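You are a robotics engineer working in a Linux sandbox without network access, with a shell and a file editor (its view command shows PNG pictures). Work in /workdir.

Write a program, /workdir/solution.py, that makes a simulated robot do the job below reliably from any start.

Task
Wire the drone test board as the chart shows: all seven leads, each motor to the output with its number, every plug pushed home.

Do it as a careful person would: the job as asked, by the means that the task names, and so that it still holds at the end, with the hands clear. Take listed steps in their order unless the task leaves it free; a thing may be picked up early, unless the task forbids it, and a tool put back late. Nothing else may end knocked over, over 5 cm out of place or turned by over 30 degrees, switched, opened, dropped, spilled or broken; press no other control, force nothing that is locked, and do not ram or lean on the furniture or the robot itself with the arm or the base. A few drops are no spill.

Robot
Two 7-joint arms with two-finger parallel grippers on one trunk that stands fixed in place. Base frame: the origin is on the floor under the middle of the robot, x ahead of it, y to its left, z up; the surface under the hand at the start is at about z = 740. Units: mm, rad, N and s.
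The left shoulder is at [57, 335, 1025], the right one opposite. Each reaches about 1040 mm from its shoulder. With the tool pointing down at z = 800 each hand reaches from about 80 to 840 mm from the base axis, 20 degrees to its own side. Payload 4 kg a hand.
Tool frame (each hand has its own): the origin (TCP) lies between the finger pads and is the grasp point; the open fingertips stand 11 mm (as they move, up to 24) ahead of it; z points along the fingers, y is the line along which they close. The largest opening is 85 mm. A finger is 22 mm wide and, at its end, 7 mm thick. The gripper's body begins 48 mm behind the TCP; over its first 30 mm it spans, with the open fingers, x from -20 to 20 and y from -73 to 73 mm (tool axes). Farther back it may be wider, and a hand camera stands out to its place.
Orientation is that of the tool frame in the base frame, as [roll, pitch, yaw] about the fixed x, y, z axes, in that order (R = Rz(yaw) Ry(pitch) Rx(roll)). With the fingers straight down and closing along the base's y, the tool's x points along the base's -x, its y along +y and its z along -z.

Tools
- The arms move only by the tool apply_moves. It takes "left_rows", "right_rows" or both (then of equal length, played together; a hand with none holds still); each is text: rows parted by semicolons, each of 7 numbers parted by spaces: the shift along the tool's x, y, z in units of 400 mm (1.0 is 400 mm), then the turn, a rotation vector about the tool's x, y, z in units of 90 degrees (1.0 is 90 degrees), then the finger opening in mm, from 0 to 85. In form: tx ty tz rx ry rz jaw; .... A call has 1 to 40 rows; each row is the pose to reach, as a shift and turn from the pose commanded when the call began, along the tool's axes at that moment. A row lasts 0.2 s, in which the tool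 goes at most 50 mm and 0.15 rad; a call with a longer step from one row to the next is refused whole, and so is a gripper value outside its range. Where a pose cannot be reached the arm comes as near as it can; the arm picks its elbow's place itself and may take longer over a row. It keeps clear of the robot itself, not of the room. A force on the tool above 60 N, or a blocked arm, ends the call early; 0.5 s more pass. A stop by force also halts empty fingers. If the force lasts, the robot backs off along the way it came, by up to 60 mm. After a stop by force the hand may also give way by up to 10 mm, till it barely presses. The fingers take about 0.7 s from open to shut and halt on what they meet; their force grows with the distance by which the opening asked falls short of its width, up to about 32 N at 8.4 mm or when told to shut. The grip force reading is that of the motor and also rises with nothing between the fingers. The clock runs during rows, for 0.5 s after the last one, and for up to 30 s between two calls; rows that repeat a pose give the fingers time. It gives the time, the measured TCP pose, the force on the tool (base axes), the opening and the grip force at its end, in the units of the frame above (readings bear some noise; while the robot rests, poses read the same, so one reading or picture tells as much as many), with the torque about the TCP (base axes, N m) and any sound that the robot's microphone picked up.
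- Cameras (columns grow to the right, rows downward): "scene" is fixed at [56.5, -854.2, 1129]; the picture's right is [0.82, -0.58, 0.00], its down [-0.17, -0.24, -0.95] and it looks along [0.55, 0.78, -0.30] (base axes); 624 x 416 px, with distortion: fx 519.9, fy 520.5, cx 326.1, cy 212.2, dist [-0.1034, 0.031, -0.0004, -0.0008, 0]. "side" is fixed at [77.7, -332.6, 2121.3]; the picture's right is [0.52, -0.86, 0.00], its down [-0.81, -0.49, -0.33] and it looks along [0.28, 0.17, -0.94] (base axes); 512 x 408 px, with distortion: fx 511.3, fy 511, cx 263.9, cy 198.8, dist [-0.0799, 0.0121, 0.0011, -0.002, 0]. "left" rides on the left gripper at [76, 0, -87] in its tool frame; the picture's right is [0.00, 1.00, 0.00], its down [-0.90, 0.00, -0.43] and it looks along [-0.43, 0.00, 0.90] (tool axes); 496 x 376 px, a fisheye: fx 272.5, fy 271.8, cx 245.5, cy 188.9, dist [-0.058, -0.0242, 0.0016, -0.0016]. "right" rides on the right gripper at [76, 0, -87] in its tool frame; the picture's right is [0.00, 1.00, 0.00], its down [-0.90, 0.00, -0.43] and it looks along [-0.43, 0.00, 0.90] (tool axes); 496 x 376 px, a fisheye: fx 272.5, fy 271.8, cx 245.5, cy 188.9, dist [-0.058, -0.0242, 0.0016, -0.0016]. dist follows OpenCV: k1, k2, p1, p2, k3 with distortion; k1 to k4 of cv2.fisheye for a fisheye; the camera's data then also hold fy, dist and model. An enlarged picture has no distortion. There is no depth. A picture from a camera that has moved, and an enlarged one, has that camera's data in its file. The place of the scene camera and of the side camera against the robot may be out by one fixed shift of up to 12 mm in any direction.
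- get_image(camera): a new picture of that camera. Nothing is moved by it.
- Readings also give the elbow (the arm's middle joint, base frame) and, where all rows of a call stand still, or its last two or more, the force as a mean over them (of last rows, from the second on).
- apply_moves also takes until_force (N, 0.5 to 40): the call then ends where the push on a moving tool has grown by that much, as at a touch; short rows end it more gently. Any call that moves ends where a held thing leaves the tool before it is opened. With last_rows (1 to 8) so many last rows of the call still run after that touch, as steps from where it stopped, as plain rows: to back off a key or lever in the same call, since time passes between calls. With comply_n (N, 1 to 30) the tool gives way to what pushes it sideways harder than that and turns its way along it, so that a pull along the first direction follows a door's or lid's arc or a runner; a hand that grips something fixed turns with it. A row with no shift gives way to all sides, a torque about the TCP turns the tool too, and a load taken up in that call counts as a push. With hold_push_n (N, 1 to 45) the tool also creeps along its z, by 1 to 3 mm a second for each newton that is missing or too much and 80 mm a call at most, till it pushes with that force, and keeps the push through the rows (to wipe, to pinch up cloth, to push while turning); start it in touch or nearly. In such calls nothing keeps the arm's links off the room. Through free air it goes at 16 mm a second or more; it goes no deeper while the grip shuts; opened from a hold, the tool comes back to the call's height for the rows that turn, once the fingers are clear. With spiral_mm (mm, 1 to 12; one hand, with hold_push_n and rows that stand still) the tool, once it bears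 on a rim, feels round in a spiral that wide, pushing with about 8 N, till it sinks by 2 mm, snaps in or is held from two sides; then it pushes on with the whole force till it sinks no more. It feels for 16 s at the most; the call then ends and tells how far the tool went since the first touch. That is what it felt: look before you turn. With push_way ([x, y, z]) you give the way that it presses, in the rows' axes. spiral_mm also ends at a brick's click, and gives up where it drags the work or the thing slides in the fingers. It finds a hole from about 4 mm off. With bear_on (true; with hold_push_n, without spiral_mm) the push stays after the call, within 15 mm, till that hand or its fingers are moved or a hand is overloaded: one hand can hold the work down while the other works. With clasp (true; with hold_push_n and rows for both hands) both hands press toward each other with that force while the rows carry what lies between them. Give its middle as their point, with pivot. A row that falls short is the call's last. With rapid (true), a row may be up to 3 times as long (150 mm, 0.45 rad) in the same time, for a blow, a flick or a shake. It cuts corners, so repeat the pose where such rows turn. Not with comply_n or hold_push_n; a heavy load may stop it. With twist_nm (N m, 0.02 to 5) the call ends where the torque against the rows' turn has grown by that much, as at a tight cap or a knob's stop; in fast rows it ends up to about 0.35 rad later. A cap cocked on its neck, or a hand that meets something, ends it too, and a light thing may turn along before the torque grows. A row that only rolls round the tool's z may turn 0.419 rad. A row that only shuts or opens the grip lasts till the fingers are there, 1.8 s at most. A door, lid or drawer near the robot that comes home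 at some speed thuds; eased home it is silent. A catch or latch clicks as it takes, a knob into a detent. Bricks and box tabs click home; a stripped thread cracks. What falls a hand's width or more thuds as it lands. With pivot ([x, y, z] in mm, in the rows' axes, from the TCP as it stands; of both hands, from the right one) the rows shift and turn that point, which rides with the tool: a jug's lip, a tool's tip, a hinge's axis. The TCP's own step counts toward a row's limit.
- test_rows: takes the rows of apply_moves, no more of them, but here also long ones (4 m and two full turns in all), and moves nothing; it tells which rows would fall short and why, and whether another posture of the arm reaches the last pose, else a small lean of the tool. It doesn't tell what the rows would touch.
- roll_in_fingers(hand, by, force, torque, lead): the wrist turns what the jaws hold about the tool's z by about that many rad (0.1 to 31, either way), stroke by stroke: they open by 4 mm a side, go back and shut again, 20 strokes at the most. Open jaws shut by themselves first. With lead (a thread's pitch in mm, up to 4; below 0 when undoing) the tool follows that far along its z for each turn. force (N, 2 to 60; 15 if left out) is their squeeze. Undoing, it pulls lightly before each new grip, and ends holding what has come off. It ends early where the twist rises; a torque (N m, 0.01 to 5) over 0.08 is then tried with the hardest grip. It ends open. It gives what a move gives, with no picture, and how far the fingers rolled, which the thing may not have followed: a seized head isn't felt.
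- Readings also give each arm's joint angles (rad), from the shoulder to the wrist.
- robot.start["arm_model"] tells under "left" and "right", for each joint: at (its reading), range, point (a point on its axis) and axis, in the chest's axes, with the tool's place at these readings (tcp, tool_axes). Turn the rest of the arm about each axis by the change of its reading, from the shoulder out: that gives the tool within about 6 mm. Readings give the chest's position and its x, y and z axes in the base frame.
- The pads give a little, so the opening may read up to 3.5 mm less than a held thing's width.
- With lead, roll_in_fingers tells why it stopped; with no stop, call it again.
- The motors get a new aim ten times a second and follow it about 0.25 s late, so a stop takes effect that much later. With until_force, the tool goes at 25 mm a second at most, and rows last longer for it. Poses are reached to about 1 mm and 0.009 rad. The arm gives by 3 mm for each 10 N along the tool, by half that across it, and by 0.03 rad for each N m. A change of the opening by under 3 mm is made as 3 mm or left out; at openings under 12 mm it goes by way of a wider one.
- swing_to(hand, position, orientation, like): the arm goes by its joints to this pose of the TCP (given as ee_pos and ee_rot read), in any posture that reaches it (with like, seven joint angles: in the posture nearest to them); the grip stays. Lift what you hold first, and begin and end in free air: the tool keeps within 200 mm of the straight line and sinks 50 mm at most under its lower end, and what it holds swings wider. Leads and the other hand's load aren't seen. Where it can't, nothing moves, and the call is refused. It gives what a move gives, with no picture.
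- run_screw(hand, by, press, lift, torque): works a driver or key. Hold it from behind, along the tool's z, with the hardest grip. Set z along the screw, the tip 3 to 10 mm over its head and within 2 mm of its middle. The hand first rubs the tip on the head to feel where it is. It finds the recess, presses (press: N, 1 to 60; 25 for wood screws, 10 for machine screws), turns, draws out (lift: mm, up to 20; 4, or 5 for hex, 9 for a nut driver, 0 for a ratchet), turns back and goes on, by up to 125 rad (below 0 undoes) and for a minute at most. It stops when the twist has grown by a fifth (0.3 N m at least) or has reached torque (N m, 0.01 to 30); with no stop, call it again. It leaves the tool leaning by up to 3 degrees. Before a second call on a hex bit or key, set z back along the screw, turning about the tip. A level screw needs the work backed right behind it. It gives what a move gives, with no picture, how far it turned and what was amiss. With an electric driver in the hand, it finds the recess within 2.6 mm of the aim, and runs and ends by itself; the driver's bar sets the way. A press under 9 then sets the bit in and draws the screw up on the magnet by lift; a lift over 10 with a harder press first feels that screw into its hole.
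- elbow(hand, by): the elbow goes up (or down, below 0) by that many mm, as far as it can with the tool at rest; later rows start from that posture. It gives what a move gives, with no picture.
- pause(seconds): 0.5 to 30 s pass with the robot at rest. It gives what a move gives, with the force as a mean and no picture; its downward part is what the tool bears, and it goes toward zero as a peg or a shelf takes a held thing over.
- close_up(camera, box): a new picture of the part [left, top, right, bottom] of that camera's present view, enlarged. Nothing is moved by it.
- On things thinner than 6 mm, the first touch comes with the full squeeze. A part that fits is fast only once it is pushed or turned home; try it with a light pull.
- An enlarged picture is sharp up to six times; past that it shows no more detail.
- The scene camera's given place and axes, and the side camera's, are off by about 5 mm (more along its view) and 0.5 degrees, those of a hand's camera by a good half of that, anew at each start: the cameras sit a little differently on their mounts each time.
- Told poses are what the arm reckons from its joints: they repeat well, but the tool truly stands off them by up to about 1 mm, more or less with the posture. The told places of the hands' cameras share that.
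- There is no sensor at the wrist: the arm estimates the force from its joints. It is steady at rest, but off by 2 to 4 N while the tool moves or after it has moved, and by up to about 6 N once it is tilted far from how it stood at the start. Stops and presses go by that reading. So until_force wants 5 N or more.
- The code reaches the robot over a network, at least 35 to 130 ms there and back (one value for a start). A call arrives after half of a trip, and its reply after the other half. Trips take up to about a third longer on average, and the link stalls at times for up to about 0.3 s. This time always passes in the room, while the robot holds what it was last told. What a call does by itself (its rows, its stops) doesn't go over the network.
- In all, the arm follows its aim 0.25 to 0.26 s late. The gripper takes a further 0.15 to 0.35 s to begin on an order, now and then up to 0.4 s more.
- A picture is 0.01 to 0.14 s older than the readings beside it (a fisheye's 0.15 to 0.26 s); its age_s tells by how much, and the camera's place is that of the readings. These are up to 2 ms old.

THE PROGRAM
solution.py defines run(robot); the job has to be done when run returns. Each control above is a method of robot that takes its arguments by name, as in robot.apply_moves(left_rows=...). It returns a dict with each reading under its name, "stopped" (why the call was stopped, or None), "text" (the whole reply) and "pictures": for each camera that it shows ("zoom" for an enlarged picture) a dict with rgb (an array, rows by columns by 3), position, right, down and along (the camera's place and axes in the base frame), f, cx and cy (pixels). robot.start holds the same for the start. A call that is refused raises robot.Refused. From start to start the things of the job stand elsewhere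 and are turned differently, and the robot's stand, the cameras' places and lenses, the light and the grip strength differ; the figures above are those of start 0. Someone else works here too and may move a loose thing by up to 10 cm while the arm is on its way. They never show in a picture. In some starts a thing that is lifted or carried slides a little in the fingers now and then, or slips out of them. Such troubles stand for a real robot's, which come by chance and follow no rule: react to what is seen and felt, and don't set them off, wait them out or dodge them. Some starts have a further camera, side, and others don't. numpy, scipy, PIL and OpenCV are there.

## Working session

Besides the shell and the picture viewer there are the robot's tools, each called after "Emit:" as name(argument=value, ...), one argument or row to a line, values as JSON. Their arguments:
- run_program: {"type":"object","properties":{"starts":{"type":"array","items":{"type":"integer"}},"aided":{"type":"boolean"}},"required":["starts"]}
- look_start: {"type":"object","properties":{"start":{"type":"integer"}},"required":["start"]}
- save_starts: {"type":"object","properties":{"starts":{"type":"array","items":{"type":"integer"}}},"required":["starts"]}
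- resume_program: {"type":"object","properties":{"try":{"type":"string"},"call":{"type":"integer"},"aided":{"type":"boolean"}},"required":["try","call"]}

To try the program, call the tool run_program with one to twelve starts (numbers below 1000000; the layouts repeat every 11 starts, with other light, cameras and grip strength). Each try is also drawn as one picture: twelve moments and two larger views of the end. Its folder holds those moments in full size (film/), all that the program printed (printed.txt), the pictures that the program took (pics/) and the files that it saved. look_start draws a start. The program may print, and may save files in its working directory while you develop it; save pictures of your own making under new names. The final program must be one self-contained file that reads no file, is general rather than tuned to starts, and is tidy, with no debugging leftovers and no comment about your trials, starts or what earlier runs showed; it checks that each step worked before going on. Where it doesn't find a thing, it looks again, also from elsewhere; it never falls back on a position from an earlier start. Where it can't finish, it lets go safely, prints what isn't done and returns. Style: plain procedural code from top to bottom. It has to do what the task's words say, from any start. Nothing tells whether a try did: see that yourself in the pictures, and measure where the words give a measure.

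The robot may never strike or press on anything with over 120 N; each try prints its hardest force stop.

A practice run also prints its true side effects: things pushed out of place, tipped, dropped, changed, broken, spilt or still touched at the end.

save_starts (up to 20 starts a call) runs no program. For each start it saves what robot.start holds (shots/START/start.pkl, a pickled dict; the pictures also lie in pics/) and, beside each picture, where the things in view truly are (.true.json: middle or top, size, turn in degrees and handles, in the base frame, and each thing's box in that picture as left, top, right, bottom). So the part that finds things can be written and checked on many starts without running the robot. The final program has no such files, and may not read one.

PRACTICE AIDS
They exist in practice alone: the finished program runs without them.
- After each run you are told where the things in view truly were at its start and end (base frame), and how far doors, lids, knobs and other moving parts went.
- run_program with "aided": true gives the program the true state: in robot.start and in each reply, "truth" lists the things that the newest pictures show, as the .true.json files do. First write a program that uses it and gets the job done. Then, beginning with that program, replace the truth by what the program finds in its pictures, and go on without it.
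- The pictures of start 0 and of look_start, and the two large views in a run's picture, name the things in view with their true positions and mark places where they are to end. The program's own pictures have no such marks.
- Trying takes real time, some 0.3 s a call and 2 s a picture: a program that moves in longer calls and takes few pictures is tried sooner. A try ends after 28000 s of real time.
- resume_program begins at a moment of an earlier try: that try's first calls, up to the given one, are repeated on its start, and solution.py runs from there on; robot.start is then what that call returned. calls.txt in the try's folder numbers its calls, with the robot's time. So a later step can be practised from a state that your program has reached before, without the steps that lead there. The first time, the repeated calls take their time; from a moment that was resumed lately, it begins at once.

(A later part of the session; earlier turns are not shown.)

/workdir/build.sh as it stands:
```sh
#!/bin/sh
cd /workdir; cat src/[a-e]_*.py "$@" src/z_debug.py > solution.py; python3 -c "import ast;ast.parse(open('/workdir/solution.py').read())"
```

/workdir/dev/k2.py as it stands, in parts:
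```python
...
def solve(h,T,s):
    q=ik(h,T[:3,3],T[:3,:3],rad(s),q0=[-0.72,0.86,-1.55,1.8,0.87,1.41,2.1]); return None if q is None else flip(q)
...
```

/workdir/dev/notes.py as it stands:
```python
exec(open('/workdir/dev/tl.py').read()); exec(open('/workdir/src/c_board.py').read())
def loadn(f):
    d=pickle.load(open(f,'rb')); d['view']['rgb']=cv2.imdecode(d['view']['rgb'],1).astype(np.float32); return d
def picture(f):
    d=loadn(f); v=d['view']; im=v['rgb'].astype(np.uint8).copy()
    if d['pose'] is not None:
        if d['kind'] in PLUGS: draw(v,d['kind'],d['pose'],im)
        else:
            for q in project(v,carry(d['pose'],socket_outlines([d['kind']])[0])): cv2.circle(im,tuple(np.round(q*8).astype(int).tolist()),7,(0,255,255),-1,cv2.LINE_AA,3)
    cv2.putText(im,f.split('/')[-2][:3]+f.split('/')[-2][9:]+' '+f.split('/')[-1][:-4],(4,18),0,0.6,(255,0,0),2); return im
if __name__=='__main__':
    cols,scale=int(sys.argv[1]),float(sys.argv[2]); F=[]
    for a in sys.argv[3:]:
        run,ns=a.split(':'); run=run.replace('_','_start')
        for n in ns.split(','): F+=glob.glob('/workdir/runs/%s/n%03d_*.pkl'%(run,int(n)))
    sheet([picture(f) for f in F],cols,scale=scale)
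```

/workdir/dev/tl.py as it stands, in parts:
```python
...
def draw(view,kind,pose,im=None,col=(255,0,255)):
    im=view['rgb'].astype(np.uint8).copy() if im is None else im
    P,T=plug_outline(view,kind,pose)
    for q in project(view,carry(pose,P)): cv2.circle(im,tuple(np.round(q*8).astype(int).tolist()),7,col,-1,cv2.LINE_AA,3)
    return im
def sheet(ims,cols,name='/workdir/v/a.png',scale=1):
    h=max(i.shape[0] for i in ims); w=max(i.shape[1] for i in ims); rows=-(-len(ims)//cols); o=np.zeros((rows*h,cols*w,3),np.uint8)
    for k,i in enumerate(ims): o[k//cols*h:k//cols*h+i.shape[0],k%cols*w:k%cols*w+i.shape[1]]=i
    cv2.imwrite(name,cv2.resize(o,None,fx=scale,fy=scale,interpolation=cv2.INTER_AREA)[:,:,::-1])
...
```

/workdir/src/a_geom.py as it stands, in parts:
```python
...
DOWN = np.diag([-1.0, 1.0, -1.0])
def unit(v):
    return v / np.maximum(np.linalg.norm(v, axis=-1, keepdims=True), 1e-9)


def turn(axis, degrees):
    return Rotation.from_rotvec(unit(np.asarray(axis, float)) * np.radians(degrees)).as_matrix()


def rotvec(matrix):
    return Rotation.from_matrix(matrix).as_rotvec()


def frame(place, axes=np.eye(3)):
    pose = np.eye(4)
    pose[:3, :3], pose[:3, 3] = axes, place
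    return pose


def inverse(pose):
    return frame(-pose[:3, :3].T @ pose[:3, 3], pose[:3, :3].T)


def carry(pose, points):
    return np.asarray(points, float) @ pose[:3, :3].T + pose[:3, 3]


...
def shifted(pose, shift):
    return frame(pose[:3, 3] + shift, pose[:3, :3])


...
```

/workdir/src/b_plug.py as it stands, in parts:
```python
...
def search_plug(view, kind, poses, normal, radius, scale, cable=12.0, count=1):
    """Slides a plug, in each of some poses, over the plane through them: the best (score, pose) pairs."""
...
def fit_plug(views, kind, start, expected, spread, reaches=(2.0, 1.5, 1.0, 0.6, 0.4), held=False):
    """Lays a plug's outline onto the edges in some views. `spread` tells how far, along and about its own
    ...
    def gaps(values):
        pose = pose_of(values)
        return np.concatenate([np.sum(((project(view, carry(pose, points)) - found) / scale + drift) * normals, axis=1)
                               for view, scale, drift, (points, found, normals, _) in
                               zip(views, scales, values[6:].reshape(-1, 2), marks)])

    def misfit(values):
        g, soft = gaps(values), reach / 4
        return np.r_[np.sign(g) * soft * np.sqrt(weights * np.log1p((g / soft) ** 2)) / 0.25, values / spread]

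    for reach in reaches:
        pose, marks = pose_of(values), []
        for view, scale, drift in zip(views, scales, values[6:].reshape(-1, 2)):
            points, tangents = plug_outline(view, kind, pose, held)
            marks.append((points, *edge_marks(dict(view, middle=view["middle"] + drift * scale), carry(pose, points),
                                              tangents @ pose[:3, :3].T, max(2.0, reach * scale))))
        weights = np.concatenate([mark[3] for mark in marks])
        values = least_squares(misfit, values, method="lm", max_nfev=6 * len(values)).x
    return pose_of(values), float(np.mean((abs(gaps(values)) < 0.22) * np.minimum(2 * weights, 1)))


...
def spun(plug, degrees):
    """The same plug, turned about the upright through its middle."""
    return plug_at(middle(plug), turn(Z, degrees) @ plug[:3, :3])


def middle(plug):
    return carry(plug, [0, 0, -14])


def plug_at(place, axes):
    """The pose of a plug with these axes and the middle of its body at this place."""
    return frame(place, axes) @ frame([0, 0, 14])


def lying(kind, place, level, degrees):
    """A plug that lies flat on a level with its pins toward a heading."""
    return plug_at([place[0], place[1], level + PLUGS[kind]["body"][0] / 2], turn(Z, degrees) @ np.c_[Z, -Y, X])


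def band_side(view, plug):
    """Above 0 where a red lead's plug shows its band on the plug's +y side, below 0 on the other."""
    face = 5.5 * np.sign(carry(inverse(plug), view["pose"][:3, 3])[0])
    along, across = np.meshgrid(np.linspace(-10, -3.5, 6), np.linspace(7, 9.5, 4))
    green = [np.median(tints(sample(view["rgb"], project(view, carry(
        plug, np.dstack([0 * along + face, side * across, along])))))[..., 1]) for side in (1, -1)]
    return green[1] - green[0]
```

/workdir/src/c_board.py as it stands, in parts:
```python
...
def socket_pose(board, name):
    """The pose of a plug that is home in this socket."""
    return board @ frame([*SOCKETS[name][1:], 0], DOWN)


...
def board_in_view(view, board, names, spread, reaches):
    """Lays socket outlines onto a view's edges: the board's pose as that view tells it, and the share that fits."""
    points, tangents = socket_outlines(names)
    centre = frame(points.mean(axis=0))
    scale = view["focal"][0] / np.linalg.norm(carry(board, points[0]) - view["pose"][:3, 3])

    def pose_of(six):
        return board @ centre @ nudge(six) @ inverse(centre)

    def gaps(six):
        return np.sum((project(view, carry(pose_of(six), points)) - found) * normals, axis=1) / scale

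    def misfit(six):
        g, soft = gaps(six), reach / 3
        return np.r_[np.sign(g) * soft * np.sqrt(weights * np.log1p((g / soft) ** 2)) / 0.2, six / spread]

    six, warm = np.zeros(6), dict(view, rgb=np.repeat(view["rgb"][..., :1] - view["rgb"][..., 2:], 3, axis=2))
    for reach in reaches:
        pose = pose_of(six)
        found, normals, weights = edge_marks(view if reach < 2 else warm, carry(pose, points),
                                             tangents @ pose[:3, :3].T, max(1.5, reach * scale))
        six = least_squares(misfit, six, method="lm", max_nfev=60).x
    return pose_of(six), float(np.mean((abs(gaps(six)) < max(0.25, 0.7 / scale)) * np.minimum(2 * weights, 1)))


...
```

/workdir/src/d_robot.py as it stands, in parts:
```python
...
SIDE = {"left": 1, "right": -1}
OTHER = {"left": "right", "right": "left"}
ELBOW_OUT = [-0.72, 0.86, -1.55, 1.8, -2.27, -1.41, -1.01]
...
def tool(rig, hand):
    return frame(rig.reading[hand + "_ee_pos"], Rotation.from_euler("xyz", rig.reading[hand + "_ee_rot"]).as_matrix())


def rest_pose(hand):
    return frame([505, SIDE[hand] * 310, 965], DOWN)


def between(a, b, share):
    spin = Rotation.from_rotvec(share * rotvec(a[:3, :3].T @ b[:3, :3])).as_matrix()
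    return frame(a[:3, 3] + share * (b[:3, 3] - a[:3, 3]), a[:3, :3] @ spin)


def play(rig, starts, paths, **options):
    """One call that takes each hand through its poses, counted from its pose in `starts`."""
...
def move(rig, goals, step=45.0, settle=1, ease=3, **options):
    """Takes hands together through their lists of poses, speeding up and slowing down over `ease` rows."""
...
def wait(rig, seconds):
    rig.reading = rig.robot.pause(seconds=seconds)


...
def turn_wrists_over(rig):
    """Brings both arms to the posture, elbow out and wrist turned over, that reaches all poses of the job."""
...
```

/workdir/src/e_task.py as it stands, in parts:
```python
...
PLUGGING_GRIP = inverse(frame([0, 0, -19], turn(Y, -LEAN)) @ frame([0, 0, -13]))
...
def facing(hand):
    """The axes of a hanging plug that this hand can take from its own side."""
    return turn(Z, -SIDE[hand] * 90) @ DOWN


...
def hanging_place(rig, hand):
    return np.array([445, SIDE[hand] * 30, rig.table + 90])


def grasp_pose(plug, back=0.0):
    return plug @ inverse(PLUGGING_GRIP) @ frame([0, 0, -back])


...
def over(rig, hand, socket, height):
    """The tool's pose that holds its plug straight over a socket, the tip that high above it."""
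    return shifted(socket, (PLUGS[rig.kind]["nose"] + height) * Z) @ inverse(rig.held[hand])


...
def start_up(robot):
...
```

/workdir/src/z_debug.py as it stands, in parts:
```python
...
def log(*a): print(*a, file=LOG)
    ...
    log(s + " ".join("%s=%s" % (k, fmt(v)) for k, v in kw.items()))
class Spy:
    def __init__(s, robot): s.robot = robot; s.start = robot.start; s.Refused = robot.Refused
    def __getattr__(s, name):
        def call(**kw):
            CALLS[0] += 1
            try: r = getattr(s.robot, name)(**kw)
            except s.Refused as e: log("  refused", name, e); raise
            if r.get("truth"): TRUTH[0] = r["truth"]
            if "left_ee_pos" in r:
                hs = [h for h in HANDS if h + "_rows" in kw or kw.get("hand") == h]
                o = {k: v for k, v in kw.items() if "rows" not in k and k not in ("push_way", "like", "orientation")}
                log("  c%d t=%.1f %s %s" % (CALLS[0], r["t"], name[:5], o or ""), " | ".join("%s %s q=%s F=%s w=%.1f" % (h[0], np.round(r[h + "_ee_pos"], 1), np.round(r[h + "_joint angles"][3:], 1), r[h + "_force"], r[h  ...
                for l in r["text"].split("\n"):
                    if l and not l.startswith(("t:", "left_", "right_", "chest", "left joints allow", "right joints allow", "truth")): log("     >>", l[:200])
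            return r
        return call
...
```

```bash
cd /workdir; grep -h -E "above|spiral tip|snap|eased" runs/015_start*/log.txt runs/016_start*/log.txt | cut -c1-120
python3 - <<'E'
import re
s=open('/workdir/src/z_debug.py').read()
s=s.replace('''"%s %s q=%s F=%s w=%.1f" % (h[0], np.round(r[h + "_ee_pos"], 1), np.round(r[h + "_joint angles"][3:], 1), r[h + "_force"], r[h + "_gripper_width"])''','''"%s %s q=%s sw=%.0f F=%s w=%.1f" % (h[0], np.round(r[h + "_ee_pos"], 1), np.round(r[h + "_joint angles"][3:], 1), dbg_swivel(r, h), r[h + "_force"], r[h + "_gripper_width"])''')
s=s.replace('class Spy:','''def dbg_swivel(r, h):
    R = Rotation.from_euler("xyz", r[h + "_ee_rot"]).as_matrix(); s = np.array([60, SIDE[h] * 335, 1025.]); n = unit(np.array(r[h + "_ee_pos"]) - 309.5 * R[:, 2] - s)
    up = unit(Z - n * n[2]); e = np.array(r[h + "_elbow"]) - s
    return np.degrees(np.arctan2(e @ np.cross(up, n) * SIDE[h], e @ up))
class Spy:''')
open('/workdir/src/z_debug.py','w').write(s)
E
cat > dev/x3.py <<'E'

def run(robot):
    rig = start_up(robot)
    turn_wrists_over(rig)
    rig.board = frame([605, -50, 776]); rig.kind = "red"
    hand = "right"; rig.held[hand] = PLUGGING_GRIP
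    socket = shifted(socket_pose(rig.board, "OUT 3"), 80 * Z)
    def still(n):
        play(rig, {hand: np.eye(4)}, {hand: [np.eye(4)] * n})
    def err(name, goal):
        d = tool(rig, hand) @ rig.held[hand]; g = goal @ rig.held[hand]
        log("ERR", name, carry(d, [0, 0, 10]) - carry(g, [0, 0, 10]), np.degrees(rotvec(d[:3, :3] @ g[:3, :3].T)))
    move(rig, {hand: [over(rig, hand, socket, 45)]}); err("arrive", over(rig, hand, socket, 45))
    still(10); still(10); wait(rig, 3); still(1)
    rig.reading = robot.elbow(hand=hand, by=-150); err("elbow", over(rig, hand, socket, 45))
    still(10); still(10); still(10)
    rng = np.random.default_rng(0)
    for mode in ("plain", "dither", "plain", "dither", "plain", "dither", "plain", "dither"):
        s0 = shifted(socket, [*rng.uniform(-1.2, 1.2, 2), 0])
        move(rig, {hand: [over(rig, hand, socket, 45)]})
        move(rig, {hand: [over(rig, hand, socket, 12)]}, step=25, settle=2); err("12", over(rig, hand, socket, 12))
        goal = over(rig, hand, s0, 0.5); at = tool(rig, hand)
        if mode == "plain":
            move(rig, {hand: [goal]}, step=4)
        else:
            n = 10
            play(rig, {hand: at}, {hand: [shifted(between(at, goal, (i + 1) / n), 3 * (1 - (i + 1) / n) * np.array([np.cos(i * np.pi / 2), np.sin(i * np.pi / 2), 0])) for i in range(n)] + [goal]})
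        err(mode, goal)
    rig.reading = robot.swing_to(hand=hand, position=[505, -310, 965], orientation=[np.pi, 0, np.pi], like=ELBOW_OUT)
    move(rig, {hand: [grasp_pose(plug_at([445, -30, 900], facing(hand)), 85)]})
    still(10)
    rig.reading = robot.elbow(hand=hand, by=-200)
    still(10)
    move(rig, {hand: [grasp_pose(plug_at([445, -30, 900], facing(hand)), 0)]})
    move(rig, {hand: [rest_pose(hand)]})
E
./build.sh dev/x3.py
```

```text
t=138.4 c=68 above tip=[-0.06  0.78  0.55]
t=150.3 c=70 spiral tip=[-0.34 -0.28 -4.81] force=[0.9 0.6 0.6]
     >> heard: snap
t=162.1 c=85 eased tip=[  0.26  -0.29 -10.01] force=[-1.7  2.6  3.7]
t=174.3 c=93 above tip=[0.08 0.27 0.55]
t=192.1 c=95 spiral tip=[-0.57 -0.19 -4.91] force=[-10.2  -3.9  12.6]
     >> heard: snap
t=198.5 c=103 eased tip=[ -0.33  -0.49 -10.11] force=[-8.9 -4.7 12.7]
t=136.4 c=66 above tip=[ 1.23 -0.14  0.75]
t=154.7 c=68 spiral tip=[ 1.33  0.03 -6.97] force=[2.9 0.1 5.6]
     >> heard: snap
t=160.0 c=74 eased tip=[  1.41  -0.09 -11.06] force=[ 2.  -2.   3.7]
t=172.6 c=82 above tip=[-1.   -1.    3.44]
     >> heard: snap
t=185.6 c=97 eased tip=[-0.18 -0.81 -4.73] force=[-4.4  0.6  6.8]
t=128.8 c=64 above tip=[0.61 0.51 0.22]
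t=146.9 c=66 spiral tip=[ 1.19  0.01 -5.47] force=[ 1.5 -2.3  5.1]
     >> heard: snap
t=151.8 c=72 eased tip=[ 1.22 -0.01 -9.76] force=[ 3.2 -3.   4.3]
t=164.2 c=80 above tip=[-0.    0.06  0.16]
t=182.4 c=82 spiral tip=[-0.59  0.12 -6.49] force=[2.7 0.9 6.6]
     >> heard: snap
t=188.3 c=89 eased tip=[ -0.4    0.19 -10.64] force=[3.2 0.3 6.6]
t=129.2 c=64 above tip=[-0.03 -0.07  0.95]
     >> heard: snap
t=138.5 c=75 eased tip=[ -0.59   0.32 -13.34] force=[-2.5 -0.2  3.3]
t=150.4 c=83 above tip=[-0.27 -0.3   0.29]
     >> heard: snap
t=159.7 c=94 eased tip=[  0.44  -0.14 -14.23] force=[ 3.2 -2.6  1.5]
t=138.5 c=68 above tip=[ 0.19 -0.2   0.39]
     >> heard: snap
t=145.2 c=75 eased tip=[  0.01   0.1  -10.01] force=[ 4.  -4.1  3.5]
t=157.4 c=83 above tip=[-0.14  0.12  0.58]
t=175.4 c=85 spiral tip=[-1.52 -0.05 -4.26] force=[-4.8 -8.   7.8]
     >> heard: snap
t=180.3 c=90 eased tip=[-1.46 -0.09 -9.23] force=[ 3.1 -0.8 -2.2]
t=267.6 c=140 above tip=[-1.17 -0.62  0.26]
t=278.7 c=142 spiral tip=[-0.98 -0.09 -4.35] force=[0.9 0.1 1.5]
t=286.4 c=150 eased tip=[ 0.53  0.42 -7.  ] force=[6.6 3.6 1.6]
t=153.1 c=74 above tip=[-0.2   0.4   1.12]
     >> heard: snap
t=160.4 c=81 eased tip=[-0.48 -0.71 -9.93] force=[ 2.4 -3.   4.8]
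t=173.1 c=89 above tip=[ 0.6  -0.68  0.55]
     >> heard: snap
t=179.6 c=95 eased tip=[  0.09   0.05 -10.3 ] force=[2.9 2.3 0.9]
t=283.8 c=151 above tip=[ 1.   -0.22 -0.02]
     >> heard: snap
t=291.1 c=158 eased tip=[  0.83   0.06 -10.64] force=[2.4 2.2 3. ]
t=303.7 c=166 above tip=[-0.67  0.28  0.73]
     >> heard: snap
t=310.0 c=172 eased tip=[-1.1  -0.55 -9.86] force=[ 3.7 -2.1 -1.6]
t=142.8 c=70 above tip=[-0.73 -0.79  0.55]
t=161.6 c=73 spiral tip=[-0.51  0.04 -4.36] force=[-4.2  0.6  7.3]
     >> heard: snap
t=170.7 c=82 eased tip=[  0.94   0.18 -10.56] force=[ 4.4 -5.1  3.1]
t=183.7 c=90 above tip=[-0.27 -0.23  0.97]
t=201.5 c=92 spiral tip=[-0.72  0.37 -4.61] force=[-0.1 -2.2  5.4]
     >> heard: snap
t=205.7 c=96 eased tip=[-0.7   0.47 -9.32] force=[2.3 0.1 0.7]
t=136.7 c=68 above tip=[ 0.55 -0.28  1.21]
     >> heard: snap
t=144.6 c=76 eased tip=[ -0.25  -0.65 -10.22] force=[ 2.5 -3.1  0.9]
t=157.0 c=84 above tip=[-0.48  0.17  0.99]
t=174.7 c=86 spiral tip=[-0.77  0.1  -4.17] force=[ 0.9 -1.5  5. ]
     >> heard: snap
t=178.6 c=90 eased tip=[-0.62 -0.07 -8.71] force=[ 3.7  0.7 -1. ]
t=267.3 c=140 above tip=[-0.46  0.25  1.22]
     >> heard: snap
t=273.2 c=146 eased tip=[-0.49  0.21 -9.61] force=[1.6 2.3 3. ]
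t=284.8 c=154 above tip=[-0.28  0.77  0.47]
     >> heard: snap
t=290.6 c=160 eased tip=[  1.     0.01 -10.15] force=[ 3.9 -1.1  0. ]
```

Emit:
run_program(
  starts=[0],
  aided=true,
)

```text
start 0: the program ran to its end; ended at 110 s after 44 calls; force stops 0; side effects: none; picture: runs/017_start0/film.png
truly, at the start (base frame, mm): red power lead middle [605.0, 208.0, 745.0]; yellow power plug middle [461.0, 210.0, 745.0], turned -92.0 degrees; yellow power plug middle [749.0, 210.0, 746.0], turned -89.0 degrees; red power lead middle [558.0, -275.0, 743.0]; yellow power plug middle [414.0, -281.0, 745.0], turned -88.0 degrees; yellow power plug middle [702.0, -269.0, 745.0], turned -88.0 degrees; red power lead middle [666.0, 209.0, 743.0]; yellow power plug middle [533.0, 262.0, 745.0], turned -111.0 degrees; yellow power plug middle [799.0, 154.0, 745.0], turned -112.0 degrees; red power lead middle [583.0, -324.0, 743.0]; yellow power plug middle [439.0, -327.0, 745.0], turned -89.0 degrees; yellow power plug middle [727.0, -322.0, 745.0], turned -89.0 degrees; black barrel lead middle [611.0, 283.0, 743.0]; black barrel plug middle [467.0, 290.0, 745.0], turned -92.0 degrees; black barrel plug middle [755.0, 277.0, 745.0], turned -92.0 degrees; blue network lead middle [625.0, -417.0, 744.0]
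truly, at the end (base frame, mm): red power lead middle [605.0, 208.0, 745.0]; yellow power plug middle [461.0, 210.0, 745.0], turned -92.0 degrees; yellow power plug middle [749.0, 210.0, 746.0], turned -89.0 degrees; red power lead middle [558.0, -275.0, 743.0]; yellow power plug middle [414.0, -281.0, 745.0], turned -88.0 degrees; yellow power plug middle [702.0, -269.0, 745.0], turned -88.0 degrees; red power lead middle [666.0, 209.0, 743.0]; yellow power plug middle [533.0, 262.0, 745.0], turned -111.0 degrees; yellow power plug middle [799.0, 154.0, 745.0], turned -112.0 degrees; red power lead middle [583.0, -324.0, 743.0]; yellow power plug middle [439.0, -327.0, 745.0], turned -89.0 degrees; yellow power plug middle [727.0, -322.0, 745.0], turned -89.0 degrees; black barrel lead middle [611.0, 283.0, 743.0]; black barrel plug middle [467.0, 290.0, 745.0], turned -92.0 degrees; black barrel plug middle [755.0, 277.0, 745.0], turned -92.0 degrees; blue network lead middle [625.0, -417.0, 744.0]
real 46 s
```

```bash
cd /workdir; cut -c1-170 runs/017_start0/log.txt
```

```text
  c3 t=13.2 swing {'hand': 'left', 'position': [450, 280, 950]} l [449.8 280.  949.8] q=[ 1.8 -2.3 -1.4 -1. ] sw=56 F=[-0.5, -0.1, -0.3] w=85.1
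  c4 t=24.4 swing {'hand': 'right', 'position': [450, -280, 950]} r [ 449.9 -280.1  949.6] q=[ 1.8 -2.3 -1.4 -1. ] sw=56 F=[0.9, 0.4, -0.2] w=85.1
  c5 t=27.1 apply  r [652.2   6.1 939.8] q=[ 1.3 -1.8 -1.2 -1.4] sw=49 F=[1.0, 1.1, -0.3] w=85.1
ERR arrive [-0.21  0.1  -0.98] [ 0.03  0.43 -0.19]
  c6 t=29.7 apply  r [652.2   5.8 940. ] q=[ 1.3 -1.8 -1.2 -1.4] sw=48 F=[0.7, 1.1, -0.5] w=85.1
  c7 t=32.3 apply  r [652.2   5.8 940. ] q=[ 1.3 -1.8 -1.2 -1.4] sw=48 F=[0.7, 1.1, -0.5] w=85.1
  c8 t=35.9 pause {'seconds': 3} 
  c9 t=36.6 apply  r [652.2   5.8 940. ] q=[ 1.3 -1.8 -1.2 -1.4] sw=48 F=[0.7, 1.1, -0.4] w=85.1
  c10 t=38.7 elbow {'hand': 'right', 'by': -150} r [652.2   5.7 939.6] q=[ 1.3 -1.2 -1.7 -1.4] sw=91 F=[0.9, 1.2, -0.8] w=85.1
ERR elbow [-0.25 -0.27 -1.18] [ 0.08  0.49 -0.22]
  c11 t=41.2 apply  r [652.2   5.8 939.9] q=[ 1.3 -1.2 -1.7 -1.4] sw=90 F=[0.9, 1.1, -0.9] w=85.1
  c12 t=43.8 apply  r [652.2   5.8 939.9] q=[ 1.3 -1.2 -1.7 -1.4] sw=90 F=[0.9, 1.2, -1.0] w=85.1
  c13 t=46.4 apply  r [652.2   5.8 939.9] q=[ 1.3 -1.2 -1.7 -1.4] sw=90 F=[1.0, 1.2, -1.0] w=85.1
  c14 t=47.7 apply  r [652.2   6.  940.8] q=[ 1.3 -1.2 -1.7 -1.4] sw=90 F=[1.4, 1.0, -1.3] w=85.1
  c15 t=49.5 apply  r [652.2   6.6 907.6] q=[ 1.4 -1.2 -1.7 -1.4] sw=91 F=[0.2, 1.2, -0.3] w=85.1
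ERR 12 [ 0.23  0.56 -0.1 ] [-0.02 -0.2  -0.22]
  c16 t=51.3 apply  r [652.6   5.1 896.2] q=[ 1.4 -1.2 -1.7 -1.4] sw=91 F=[-0.1, 0.4, 0.4] w=85.1
ERR plain [ 0.02 -0.11 -0.05] [ 0.37  0.2  -0.15]
  c17 t=52.7 apply  r [652.    6.1 941.1] q=[ 1.4 -1.2 -1.7 -1.4] sw=91 F=[0.5, 0.7, -0.8] w=85.1
  c18 t=54.5 apply  r [651.8   5.4 907. ] q=[ 1.4 -1.2 -1.7 -1.4] sw=90 F=[-0.2, 1.5, -1.0] w=85.1
ERR 12 [-0.37 -0.89 -0.73] [-0.37  0.09 -0.25]
  c19 t=57.3 apply  r [651.2   6.  896.5] q=[ 1.4 -1.2 -1.7 -1.4] sw=91 F=[0.5, 1.0, -0.4] w=85.1
ERR dither [0.33 1.26 0.3 ] [ 0.08 -0.2   0.37]
  c20 t=58.6 apply  r [652.    5.9 941.1] q=[ 1.3 -1.2 -1.7 -1.4] sw=91 F=[0.9, 0.6, -0.9] w=85.1
  c21 t=60.4 apply  r [652.    6.2 906.9] q=[ 1.4 -1.2 -1.7 -1.4] sw=90 F=[0.8, 2.2, 0.7] w=85.1
ERR 12 [-0.05  0.19 -0.81] [ 0.02 -0.09 -0.19]
  c22 t=62.2 apply  r [653.    6.3 896.4] q=[ 1.4 -1.2 -1.7 -1.4] sw=90 F=[-0.2, 1.7, 0.6] w=85.1
ERR plain [ 0.08 -0.95  0.17] [-0.42  0.08  0.23]
  c23 t=63.5 apply  r [652.2   6.3 941.3] q=[ 1.3 -1.2 -1.7 -1.4] sw=90 F=[-0.1, 1.2, 0.0] w=85.1
  c24 t=65.3 apply  r [652.    5.5 907.1] q=[ 1.4 -1.2 -1.7 -1.4] sw=91 F=[0.0, 0.7, -0.8] w=85.1
ERR 12 [-0.25 -0.2  -0.65] [0.37 0.2  0.32]
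  c25 t=68.1 apply  r [652.7   6.8 897. ] q=[ 1.4 -1.2 -1.7 -1.4] sw=90 F=[1.1, 1.2, 0.1] w=85.1
ERR dither [0.27 0.2  0.77] [-0.08  0.09  0.04]
  c26 t=69.5 apply  r [651.6   5.9 940.1] q=[ 1.3 -1.2 -1.7 -1.4] sw=91 F=[1.4, 0.4, -1.9] w=85.1
  c27 t=71.2 apply  r [652.4   6.2 907.8] q=[ 1.4 -1.2 -1.7 -1.4] sw=91 F=[1.0, 1.5, -0.1] w=85.1
ERR 12 [0.23 0.15 0.07] [-0.08  0.09  0.04]
  c28 t=73.0 apply  r [651.8   6.6 896.3] q=[ 1.4 -1.2 -1.7 -1.5] sw=90 F=[1.4, 0.9, 0.3] w=85.1
ERR plain [-0.48 -0.55  0.07] [-0.08  0.09 -0.43]
  c29 t=74.4 apply  r [652.3   5.8 940.9] q=[ 1.4 -1.2 -1.7 -1.4] sw=91 F=[0.6, 1.7, -1.1] w=85.1
  c30 t=76.1 apply  r [652.3   6.5 907.3] q=[ 1.4 -1.2 -1.7 -1.4] sw=91 F=[0.2, 2.2, -1.1] w=85.1
ERR 12 [ 0.13  0.45 -0.43] [-0.08  0.09  0.04]
  c31 t=78.9 apply  r [652.7   4.5 896.4] q=[ 1.4 -1.2 -1.7 -1.4] sw=90 F=[0.7, 1.1, -0.2] w=85.1
ERR dither [-0.23 -0.36  0.17] [-0.08  0.09  0.04]
  c32 t=80.3 apply  r [651.8   6.5 940.9] q=[ 1.3 -1.2 -1.7 -1.4] sw=91 F=[0.5, 0.9, -0.8] w=85.1
  c33 t=82.0 apply  r [652.5   5.4 907.2] q=[ 1.4 -1.2 -1.7 -1.4] sw=90 F=[0.9, -0.3, -0.4] w=85.1
ERR 12 [ 0.81 -0.61 -0.45] [-0.03 -0.6   0.07]
  c34 t=83.8 apply  r [652.7   5.2 896.3] q=[ 1.4 -1.2 -1.7 -1.4] sw=91 F=[0.7, -0.4, -1.1] w=85.1
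ERR plain [-0.33  0.28  0.07] [-0.08  0.09  0.16]
  c35 t=85.2 apply  r [652.5   5.2 941.1] q=[ 1.3 -1.2 -1.7 -1.4] sw=91 F=[1.3, 0.8, -1.0] w=85.1
  c36 t=86.9 apply  r [652.2   6.1 907.6] q=[ 1.4 -1.2 -1.7 -1.4] sw=90 F=[1.6, 0.9, 0.2] w=85.1
ERR 12 [ 0.03  0.05 -0.13] [-0.08  0.09  0.04]
  c37 t=89.7 apply  r [652.3   5.3 896. ] q=[ 1.4 -1.2 -1.7 -1.4] sw=91 F=[1.2, 0.1, -0.3] w=85.1
ERR dither [-0.42  0.03 -0.23] [-0.08  0.09  0.04]
  c38 t=93.7 swing {'hand': 'right', 'position': [505, -310, 965]} r [ 505.4 -309.9  965.5] q=[ 1.6 -2.3 -1.5 -0.8] sw=59 F=[0.8, 1.3, -0.6] w=85.1
  c39 t=97.2 apply  r [443.9 -82.1 988.6] q=[ 1.8 -2.1 -1.3  0.2] sw=92 F=[1.9, 0.9, -0.8] w=85.1
  c40 t=99.8 apply  r [443.9 -82.2 988.6] q=[ 1.8 -2.1 -1.3  0.2] sw=92 F=[2.0, 1.0, -0.8] w=85.1
  c41 t=102.3 elbow {'hand': 'right', 'by': -200} r [443.7 -82.  988.3] q=[ 1.8 -1.7 -2.  -0.1] sw=143 F=[2.3, 0.0, 0.0] w=85.1
  c42 t=104.9 apply  r [443.7 -82.2 988.3] q=[ 1.8 -1.7 -2.  -0.1] sw=143 F=[2.3, 0.0, -0.1] w=85.1
  c43 t=106.5 apply  r [445.8 -37.2 916.4] q=[ 1.9 -1.6 -1.7 -0.1] sw=124 F=[2.6, 1.0, 1.3] w=85.1
  c44 t=110.0 apply  r [ 505.3 -310.3  964.9] q=[ 1.6 -2.  -1.7 -1. ] sw=82 F=[-0.5, 0.1, 0.2] w=85.1
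```

```bash
cd /workdir; cat > dev/k4.py <<'E'
exec(open('/workdir/dev/k2.py').read().split("if __name__=='__main__':\n  print")[0])
h='left'
def show2(w,tilt,yaw=90,reach=75,high=248):
    way=turn(Z,-SIDE[h]*w)@X; axes=turn(np.cross(Z,way),tilt)@turn(Z,SIDE[h]*yaw)@DOWN@turn(Y,180)
    return plug_at(hanging_place(rig,OTHER[h])+reach*way+high*Z,axes)@inverse(PLUGGING_GRIP)
g=grasp_pose(plug_at(hanging_place(rig,h),facing(h)))
def path(a,b,s,n=7):
    Q=[solve(h,between(a,b,t),s) for t in np.linspace(0,1,n)]
    if any(q is None for q in Q): return '--'
    Q=np.unwrap(np.array(Q),axis=0)
    return 'min %.2f end %s'%(min(-Q[:,5]),Q[-1][3:])
if __name__=='__main__':
  for w in (0,30,60,90):
    for tilt in (60,80,100,120):
      T=show2(w,tilt)
      print(w,tilt,'z',T[:3,2],'x',T[:3,0],' | '.join(path(g,T,s) for s in (40,65,90,115)))
E
python3 dev/k4.py
```

```text
[[-3.1 -2.2 -3.1  0.  -3.1 -2.  -3.1]
 [ 3.1  2.2  3.1  2.5  3.1  2.   3.1]]
0 60 z [ 0.7 -0.5  0.4] x [0.5 0.8 0.3] min 0.30 end [ 2.3  0.4 -2.1 -0.5] | min 0.69 end [ 2.3  0.7 -1.9 -0.1] | min 1.07 end [ 2.3  0.8 -1.6  0.3] | min 1.33 end [ 2.3  0.8 -1.3  0.6]
0 80 z [ 0.8 -0.5  0.1] x [0.5 0.8 0.1] min 0.28 end [ 2.4 -0.1 -1.9 -0.8] | min 0.69 end [ 2.4  0.1 -1.9 -0.3] | min 1.07 end [ 2.4  0.2 -1.8  0.1] | min 1.47 end [ 2.4  0.3 -1.8  0.6]
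0 100 z [ 0.8 -0.5 -0.1] x [ 0.5  0.8 -0.1] min 0.30 end [ 2.4 -0.5 -1.3 -0.9] | min 0.69 end [ 2.4 -0.5 -1.6 -0.5] | min 1.07 end [ 2.4 -0.5 -1.8 -0.1] | min 1.47 end [ 2.4 -0.3 -2.   0.3]
0 120 z [ 0.7 -0.5 -0.4] x [ 0.5  0.8 -0.3] min 0.34 end [ 2.2 -1.  -0.8 -0.7] | min 0.69 end [ 2.2 -1.  -1.2 -0.4] | min 1.07 end [ 2.2 -1.  -1.5 -0.2] | min 1.47 end [ 2.2 -0.8 -1.9  0.1]
30 60 z [ 0.5 -0.8  0.2] x [0.6 0.5 0.6] min 0.27 end [ 2.3  0.6 -1.3 -0.3] | min 0.69 end [ 2.3  0.5 -1.1  0.1] | min 0.93 end [ 2.3  0.3 -0.9  0.5] | min 0.87 end [ 2.3  0.  -0.9  1.1]
30 80 z [ 0.5 -0.8 -0.1] x [0.8 0.4 0.5] min 0.29 end [ 2.3  0.3 -0.8 -0.5] | min 0.68 end [ 2.3 -0.1 -0.8  0.1] | min 0.90 end [ 2.3 -0.4 -0.9  0.6] | min 1.13 end [ 2.3 -0.6 -1.1  1.1]
30 100 z [ 0.5 -0.8 -0.4] x [0.9 0.3 0.3] min 0.20 end [ 2.1 -0.2 -0.2 -0.3] | min 0.49 end [ 2.1 -1.1 -0.5  0.7] | min 0.88 end [ 2.1 -1.1 -0.9  0.9] | min 1.26 end [ 2.1 -1.1 -1.3  1.1]
30 120 z [ 0.3 -0.7 -0.7] x [0.9 0.3 0.1] min 0.40 end [ 1.7 -2.7 -0.4  2. ] | min 0.69 end [ 1.7 -2.1 -0.7  1.4] | min 1.05 end [ 1.7 -1.7 -1.   1.3] | min 1.42 end [ 1.7 -1.5 -1.4  1.2]
60 60 z [ 0.3 -1.   0. ] x [0.4 0.1 0.9] min 0.25 end [ 2.1  1.  -0.8 -0.4] | min 0.51 end [ 2.1  0.8 -0.5  0.1] | min 0.34 end [ 2.1 -0.  -0.3  1.1] | min 0.54 end [ 2.1 -0.8 -0.5  2. ]
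60 80 z [ 0.2 -0.9 -0.3] x [ 0.6 -0.1  0.8] min 0.21 end [ 2.   1.4 -0.3 -1. ] | min 0.10 end [ 2.  -0.9 -0.1  1.5] | min 0.50 end [ 2.  -1.3 -0.5  2. ] | min 0.90 end [ 2.  -1.3 -0.9  2.1]
60 100 z [ 0.1 -0.8 -0.6] x [ 0.7 -0.4  0.6] min 0.33 end [ 1.7 -3.2 -0.4  3.3] | min 0.58 end [ 1.7 -2.3 -0.6  2.6] | min 0.90 end [ 1.7 -1.9 -0.9  2.3] | min 1.27 end [ 1.7 -1.6 -1.3  2.2]
60 120 z [ 0.  -0.6 -0.8] x [ 0.8 -0.5  0.4] min 0.40 end [ 1.3 -2.9 -1.   2.9] | min 0.69 end [ 1.3 -2.5 -1.1  2.6] | min 1.07 end [ 1.3 -2.1 -1.4  2.4] | min 1.47 end [ 1.3 -1.7 -1.6  2.3]
90 60 z [-0. -1. -0.] x [ 0. -0.  1.] min 0.24 end [ 2.   1.6 -0.8 -0.4] | min 0.37 end [ 2.   1.7 -0.4 -0.4] | min 0.09 end [ 2.  -2.5 -0.1  3.9] | min 0.48 end [ 2.  -1.6 -0.5  3.2]
90 80 z [-0.  -0.9 -0.4] x [ 0.  -0.4  0.9] min 0.16 end [ 1.9  2.2 -0.5 -1.2] | min 0.14 end [ 1.9 -3.  -0.3  4.1] | min 0.54 end [ 1.9 -2.1 -0.5  3.3] | min 0.91 end [ 1.9 -1.7 -0.9  3.1]
90 100 z [-0.  -0.7 -0.7] x [ 0.  -0.7  0.7] min 0.36 end [ 1.6 -3.2 -0.7  4.1] | min 0.63 end [ 1.6 -2.5 -0.8  3.5] | min 0.98 end [ 1.6 -2.1 -1.   3.2] | min 1.35 end [ 1.6 -1.8 -1.4  3.1]
90 120 z [-0.  -0.5 -0.9] x [ 0.  -0.9  0.5] min 0.40 end [ 1.3 -2.8 -1.1  3.7] | min 0.69 end [ 1.3 -2.4 -1.3  3.4] | min 1.07 end [ 1.3 -2.  -1.5  3.2] | min 1.47 end [ 1.3 -1.7 -1.8  3.1]
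```

```bash
cd /workdir; cat dev/tl.py; cat > dev/t8.py <<'E'
exec(open('/workdir/dev/notes.py').read().split("if __name__")[0])
ims=[]
for f in sorted(glob.glob('/workdir/runs/01[56]_start*/n*_lying.pkl')):
    d=loadn(f); v=d['view']; kind=d['kind']; place=middle(d['pose']); t0=time.time()
    (score, rough), = search_plug(v, kind, [lying(kind, place, d['table'], a) for a in range(0, 360, 10)], Z, 20, 1.6, cable=16)
    t1=time.time()
    fits=[fit_plug([v],kind,s,s,[1,4,4,10,5,5],(3,2,1.2,0.6,0.4)) for s in (spun(rough,a) for a in (-7,0,7))]
    plug,share=max(fits,key=lambda f:f[1])
    print(f[14:-10],kind,'score %.2f old %.2f'%(score,d['kw']['share']),np.round([f[1] for f in fits],2),'band %.2f'%band_side(v,plug),np.round(middle(plug)-middle(rough),1),'%.1f %.1f'%(t1-t0,time.time()-t1))
    im=v['rgb'].astype(np.uint8).copy(); draw(v,kind,plug,im); ims.append(im)
sheet(ims,6,scale=0.45)
E
python3 dev/t8.py
```

```text
import pickle,glob,json,sys,time
TABLE=740.0
exec(open('/workdir/src/a_geom.py').read()); exec(open('/workdir/src/b_plug.py').read())
np.set_printoptions(precision=2,suppress=True,linewidth=160)
def load(f): return as_view(pickle.load(open(f,'rb')),np.eye(4))
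def draw(view,kind,pose,im=None,col=(255,0,255)):
    im=view['rgb'].astype(np.uint8).copy() if im is None else im
    P,T=plug_outline(view,kind,pose)
    for q in project(view,carry(pose,P)): cv2.circle(im,tuple(np.round(q*8).astype(int).tolist()),7,col,-1,cv2.LINE_AA,3)
    return im
def sheet(ims,cols,name='/workdir/v/a.png',scale=1):
    h=max(i.shape[0] for i in ims); w=max(i.shape[1] for i in ims); rows=-(-len(ims)//cols); o=np.zeros((rows*h,cols*w,3),np.uint8)
    for k,i in enumerate(ims): o[k//cols*h:k//cols*h+i.shape[0],k%cols*w:k%cols*w+i.shape[1]]=i
    cv2.imwrite(name,cv2.resize(o,None,fx=scale,fy=scale,interpolation=cv2.INTER_AREA)[:,:,::-1])
def mid(p): return carry(p,[0,0,-14])
015_start0/n001 red score 0.67 old 0.69 [0.3  0.65 0.71] band -1.07 [ 0.5 -0.6  0.2] 0.2 0.2
015_start1/n001 black score 0.52 old 0.83 [0.31 0.83 0.15] band 0.00 [ 1.9  0.6 -1.4] 0.2 0.2
015_start2/n001 white score 0.83 old 0.93 [0.92 0.93 0.92] band -0.00 [ 0.6 -0.   0.1] 0.3 0.2
015_start3/n001 blue score 0.73 old 0.82 [0.83 0.45 0.62] band 0.00 [ 0.3  0.6 -0.6] 0.2 0.3
016_start0/n001 red score 0.67 old 0.66 [0.31 0.66 0.72] band -1.06 [ 0.5 -0.6  0.1] 0.3 0.3
016_start0/n015 red score 0.71 old 0.65 [0.43 0.64 0.64] band -1.06 [ 0.6 -0.   0.2] 0.3 0.3
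016_start1/n001 red score 0.60 old 0.68 [0.63 0.68 0.14] band -1.02 [ 0.6  0.6 -0.2] 0.3 0.3
016_start1/n016 red score 0.58 old 0.33 [0.22 0.37 0.69] band -1.00 [ 0.7 -1.  -0.2] 0.3 0.3
016_start1/n017 red score 0.67 old 0.68 [0.29 0.69 0.53] band -1.03 [ 0.7 -0.6 -0.5] 0.2 0.3
016_start1/n032 black score 0.52 old 0.85 [0.88 0.86 0.2 ] band -0.00 [ 1.9  1.3 -1.9] 0.2 0.2
016_start2/n001 red score 0.63 old 0.68 [0.66 0.68 0.33] band -1.09 [0.  0.6 0.2] 0.2 0.2
016_start3/n001 red score 0.53 old 0.26 [0.19 0.25 0.19] band -0.96 [ 0.7  0.  -0.3] 0.2 0.3
016_start3/n002 red score 0.62 old 0.49 [0.28 0.52 0.14] band -0.97 [ 0.6  0.6 -0.3] 0.2 0.2
016_start3/n016 red score 0.54 old 0.27 [0.66 0.25 0.22] band -0.98 [0.7 1.2 0.2] 0.2 0.4
016_start3/n017 red score 0.54 old 0.36 [0.19 0.35 0.66] band -0.95 [ 0.5 -1.3 -0.2] 0.3 0.3
016_start3/n018 red score 0.44 old 0.40 [0.68 0.39 0.17] band -0.90 [ 0.   1.9 -0.1] 0.3 0.3
016_start3/n019 red score 0.56 old 0.31 [0.8  0.8  0.19] band 1.02 [-0.1 -1.  -0.2] 0.2 0.3
016_start4/n001 red score 0.70 old 0.64 [0.39 0.63 0.37] band -1.01 [ 0.6 -0.  -0.4] 0.2 0.3
016_start5/n001 red score 0.66 old 0.65 [0.22 0.65 0.64] band -1.06 [ 0.6 -0.6 -0.1] 0.3 0.2
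016_start5/n015 red score 0.74 old 0.67 [0.29 0.68 0.66] band -1.08 [ 0. -0. -0.] 0.2 0.2
016_start5/n029 black score 0.61 old 0.84 [0.26 0.75 0.84] band -0.00 [ 1.2 -1.2 -1. ] 0.2 0.2
```

View /workdir/v/a.png

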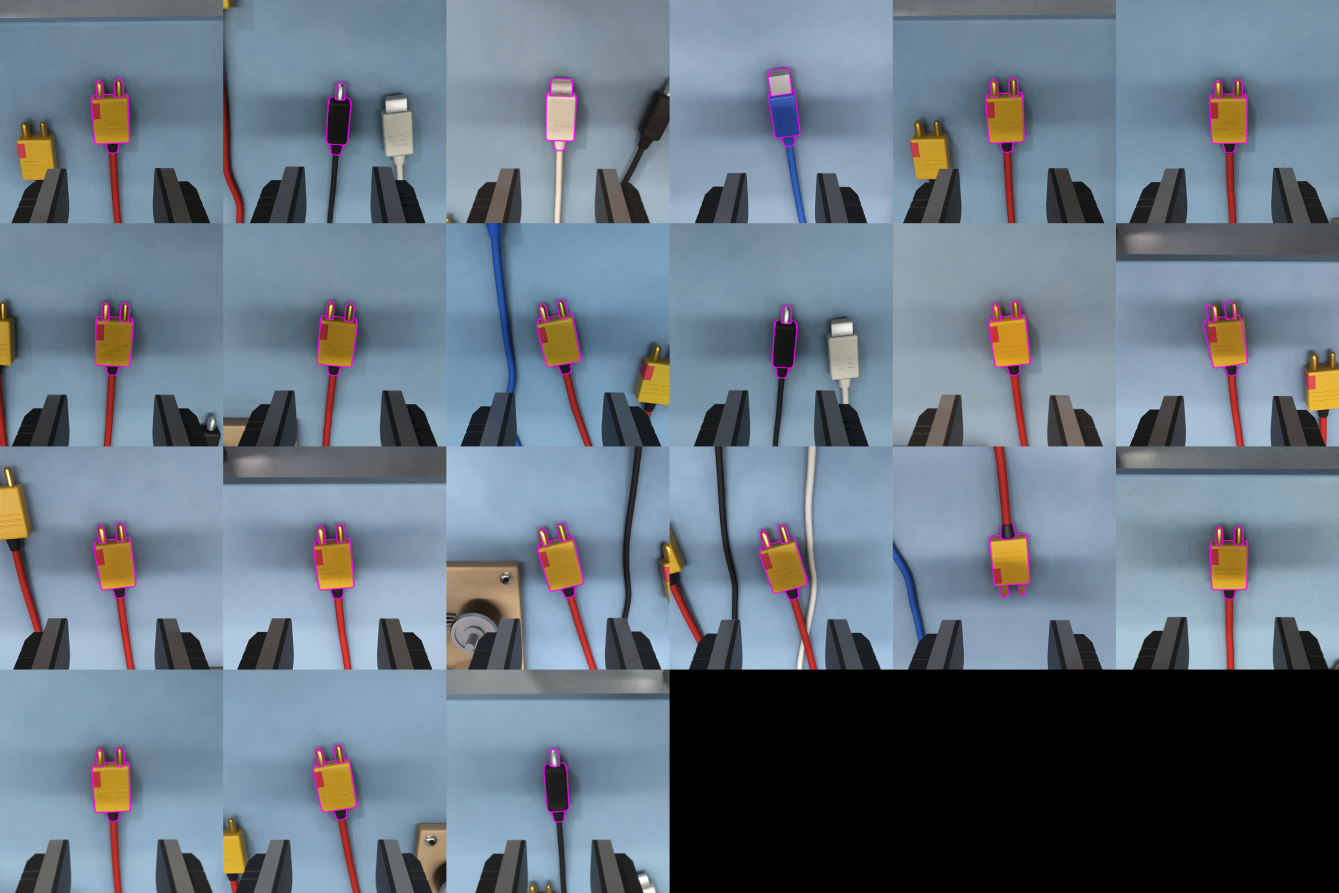

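```bash
cd /workdir; python3 - <<'E'
s=open('src/a_geom.py').read()
s+='''

def fit_to_edges(gaps, weights, values, spread, soft):
    """Values, held to zero by their spreads, that make the gaps to the edges small; wide gaps count little."""
    slopes = np.stack([gaps(values + step) - gaps(values - step) for step in 0.01 * np.eye(len(values))], axis=1) / 0.02
    idle = gaps(values) - slopes @ values
    for _ in range(12):
        pulls = slopes.T * weights / (1 + ((idle + slopes @ values) / soft) ** 2) / 0.25 ** 2
        values = np.linalg.solve(pulls @ slopes + np.diag(1 / spread ** 2), -pulls @ idle)
    return values
'''
open('src/a_geom.py','w').write(s)
s=open('src/b_plug.py').read()
s=s.replace('''    def misfit(values):
        g, soft = gaps(values), reach / 4
        return np.r_[np.sign(g) * soft * np.sqrt(weights * np.log1p((g / soft) ** 2)) / 0.25, values / spread]

''','')
s=s.replace('''values = least_squares(misfit, values, method="lm", max_nfev=6 * len(values)).x''','''values = fit_to_edges(gaps, weights, values, spread, reach / 4)''')
open('src/b_plug.py','w').write(s)
s=open('src/c_board.py').read()
s=s.replace('''    def misfit(six):
        g, soft = gaps(six), reach / 3
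        return np.r_[np.sign(g) * soft * np.sqrt(weights * np.log1p((g / soft) ** 2)) / 0.2, six / spread]

''','')
s=s.replace('''six = least_squares(misfit, six, method="lm", max_nfev=60).x''','''six = fit_to_edges(gaps, weights, six, spread, reach / 3)''')
open('src/c_board.py','w').write(s)
E
python3 dev/t8.py; cat dev/t7.py; cat dev/t5.py
```

```text
015_start0/n001 red score 0.67 old 0.69 [0.32 0.65 0.65] band -1.06 [ 0.6 -0.6  0.3] 0.3 0.1
015_start1/n001 black score 0.52 old 0.83 [0.83 0.83 0.83] band 0.00 [ 1.9  0.6 -1.4] 0.3 0.1
015_start2/n001 white score 0.83 old 0.93 [0.93 0.93 0.93] band -0.00 [ 0.6 -0.   0.1] 0.3 0.1
015_start3/n001 blue score 0.73 old 0.82 [0.83 0.83 0.83] band 0.00 [ 0.3  0.6 -0.7] 0.2 0.1
016_start0/n001 red score 0.67 old 0.66 [0.42 0.66 0.66] band -1.06 [ 0.6 -0.6  0. ] 0.3 0.1
016_start0/n015 red score 0.71 old 0.65 [0.64 0.65 0.65] band -1.06 [ 0.6 -0.   0.2] 0.3 0.1
016_start1/n001 red score 0.60 old 0.68 [0.68 0.68 0.67] band -1.02 [ 0.6  0.6 -0.2] 0.3 0.1
016_start1/n016 red score 0.58 old 0.33 [0.6  0.64 0.66] band -1.00 [ 0.9 -1.1 -0.1] 0.3 0.1
016_start1/n017 red score 0.67 old 0.68 [0.48 0.65 0.63] band -1.04 [ 0.5 -0.8  0.3] 0.3 0.1
016_start1/n032 black score 0.52 old 0.85 [0.86 0.86 0.86] band -0.00 [ 1.9  1.3 -1.7] 0.3 0.1
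016_start2/n001 red score 0.63 old 0.68 [0.67 0.67 0.67] band -1.09 [0.  0.6 0.5] 0.3 0.1
016_start3/n001 red score 0.53 old 0.26 [0.63 0.64 0.64] band -0.98 [0.7 1.1 0.4] 0.3 0.1
016_start3/n002 red score 0.62 old 0.49 [0.64 0.64 0.64] band -0.96 [0.3 0.8 0.7] 0.3 0.1
016_start3/n016 red score 0.54 old 0.27 [0.63 0.63 0.62] band -0.99 [0.8 1.2 0.3] 0.3 0.1
016_start3/n017 red score 0.54 old 0.36 [0.29 0.67 0.6 ] band -0.95 [ 0.5 -1.3 -0.2] 0.3 0.1
016_start3/n018 red score 0.44 old 0.40 [0.62 0.59 0.41] band -0.91 [-0.   2.1  0.4] 0.2 0.1
016_start3/n019 red score 0.56 old 0.31 [0.81 0.8  0.3 ] band 1.02 [-0.  -1.  -0.2] 0.2 0.1
016_start4/n001 red score 0.70 old 0.64 [0.64 0.63 0.63] band -0.99 [ 0.6  0.  -0.6] 0.2 0.1
016_start5/n001 red score 0.66 old 0.65 [0.65 0.65 0.65] band -1.06 [ 0.6 -0.6 -0.1] 0.2 0.1
016_start5/n015 red score 0.74 old 0.67 [0.68 0.65 0.65] band -1.08 [-0.1  0.   0.3] 0.2 0.1
016_start5/n029 black score 0.61 old 0.84 [0.67 0.82 0.82] band -0.00 [ 1.7 -1.2 -2. ] 0.4 0.2
exec(open('/workdir/dev/notes.py').read().split("if __name__")[0])
LEAN=32.0; G=inverse(frame([0,0,-19],turn(Y,-LEAN))@frame([0,0,-13]))
def six(p): return np.r_[middle(p)-[0,0,-14],np.degrees(rotvec(p[:3,:3]))]
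for f in sorted(sum([glob.glob('/workdir/runs/%s_start*/n*_held.pkl'%r) for r in sys.argv[1:]],[])):
    n=loadn(f); v=n['view']; kind=n['kind']; at=v['told']@inverse(n['seat']['left']); e=at@G
    t=time.time(); c=search_held(v,kind,e)
    p,s=fit_plug([v],kind,c,c,[0.15,0.7,1,0.5,0.15,0.3],(1.0,0.7,0.5,0.4),held=True)
    print(f[14:33],kind,'coarse',six(inverse(e)@c)[:3],'fit',six(inverse(e)@p),'%.2f %.1f'%(s,time.time()-t))
exec(open('/workdir/dev/notes.py').read().split("if __name__")[0])
import itertools
T={'red':([442.07,26.29,832.46],-90),'black':([444.1,17.66,820.0],90),'white':([442.19,1.15,821.47],90),'blue':([446.76,15.97,829.26],-90)}
def locate(views,kind,expected):
    found=[]; guess=expected
    for v in views:
        (s,p),=search_plug(v,kind,[spun(guess,a) for a in (-60,-30,0,30,60,90)],Z,25,1.4); found.append(middle(p))
    c=crossing(views,found); res=[]
    for a in range(-60,91,30):
        st=plug_at(c,turn(Z,a)@expected[:3,:3])
        res.append(fit_plug(views,kind,st,st,np.array([4,4,4,3,3,15]),(3,2,1.2,0.6)))
    return res,c
for st,kind in enumerate(('red','black','white','blue')):
    N=[loadn(f) for f in sorted(glob.glob('/workdir/runs/014_start%d/n*_multi.pkl'%st))]; V=[n['view'] for n in N]; exp=N[0]['pose']
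    for pair in ((7,0),(7,8),(5,0),(1,0),(1,2),(8,9)):
        t=time.time(); res,c=locate([V[i] for i in pair],kind,spun(exp,13)); t=time.time()-t
        p,s=max(res,key=lambda r:r[1])
        print(kind,pair,'c',c-T[kind][0],'best',middle(p)-T[kind][0],p[:2,2],' '.join('%.0f:%.2f'%(wrap(heading(q[:3,1])-90-T[kind][1]),s) for q,s in res),'%.1fs'%t)
```

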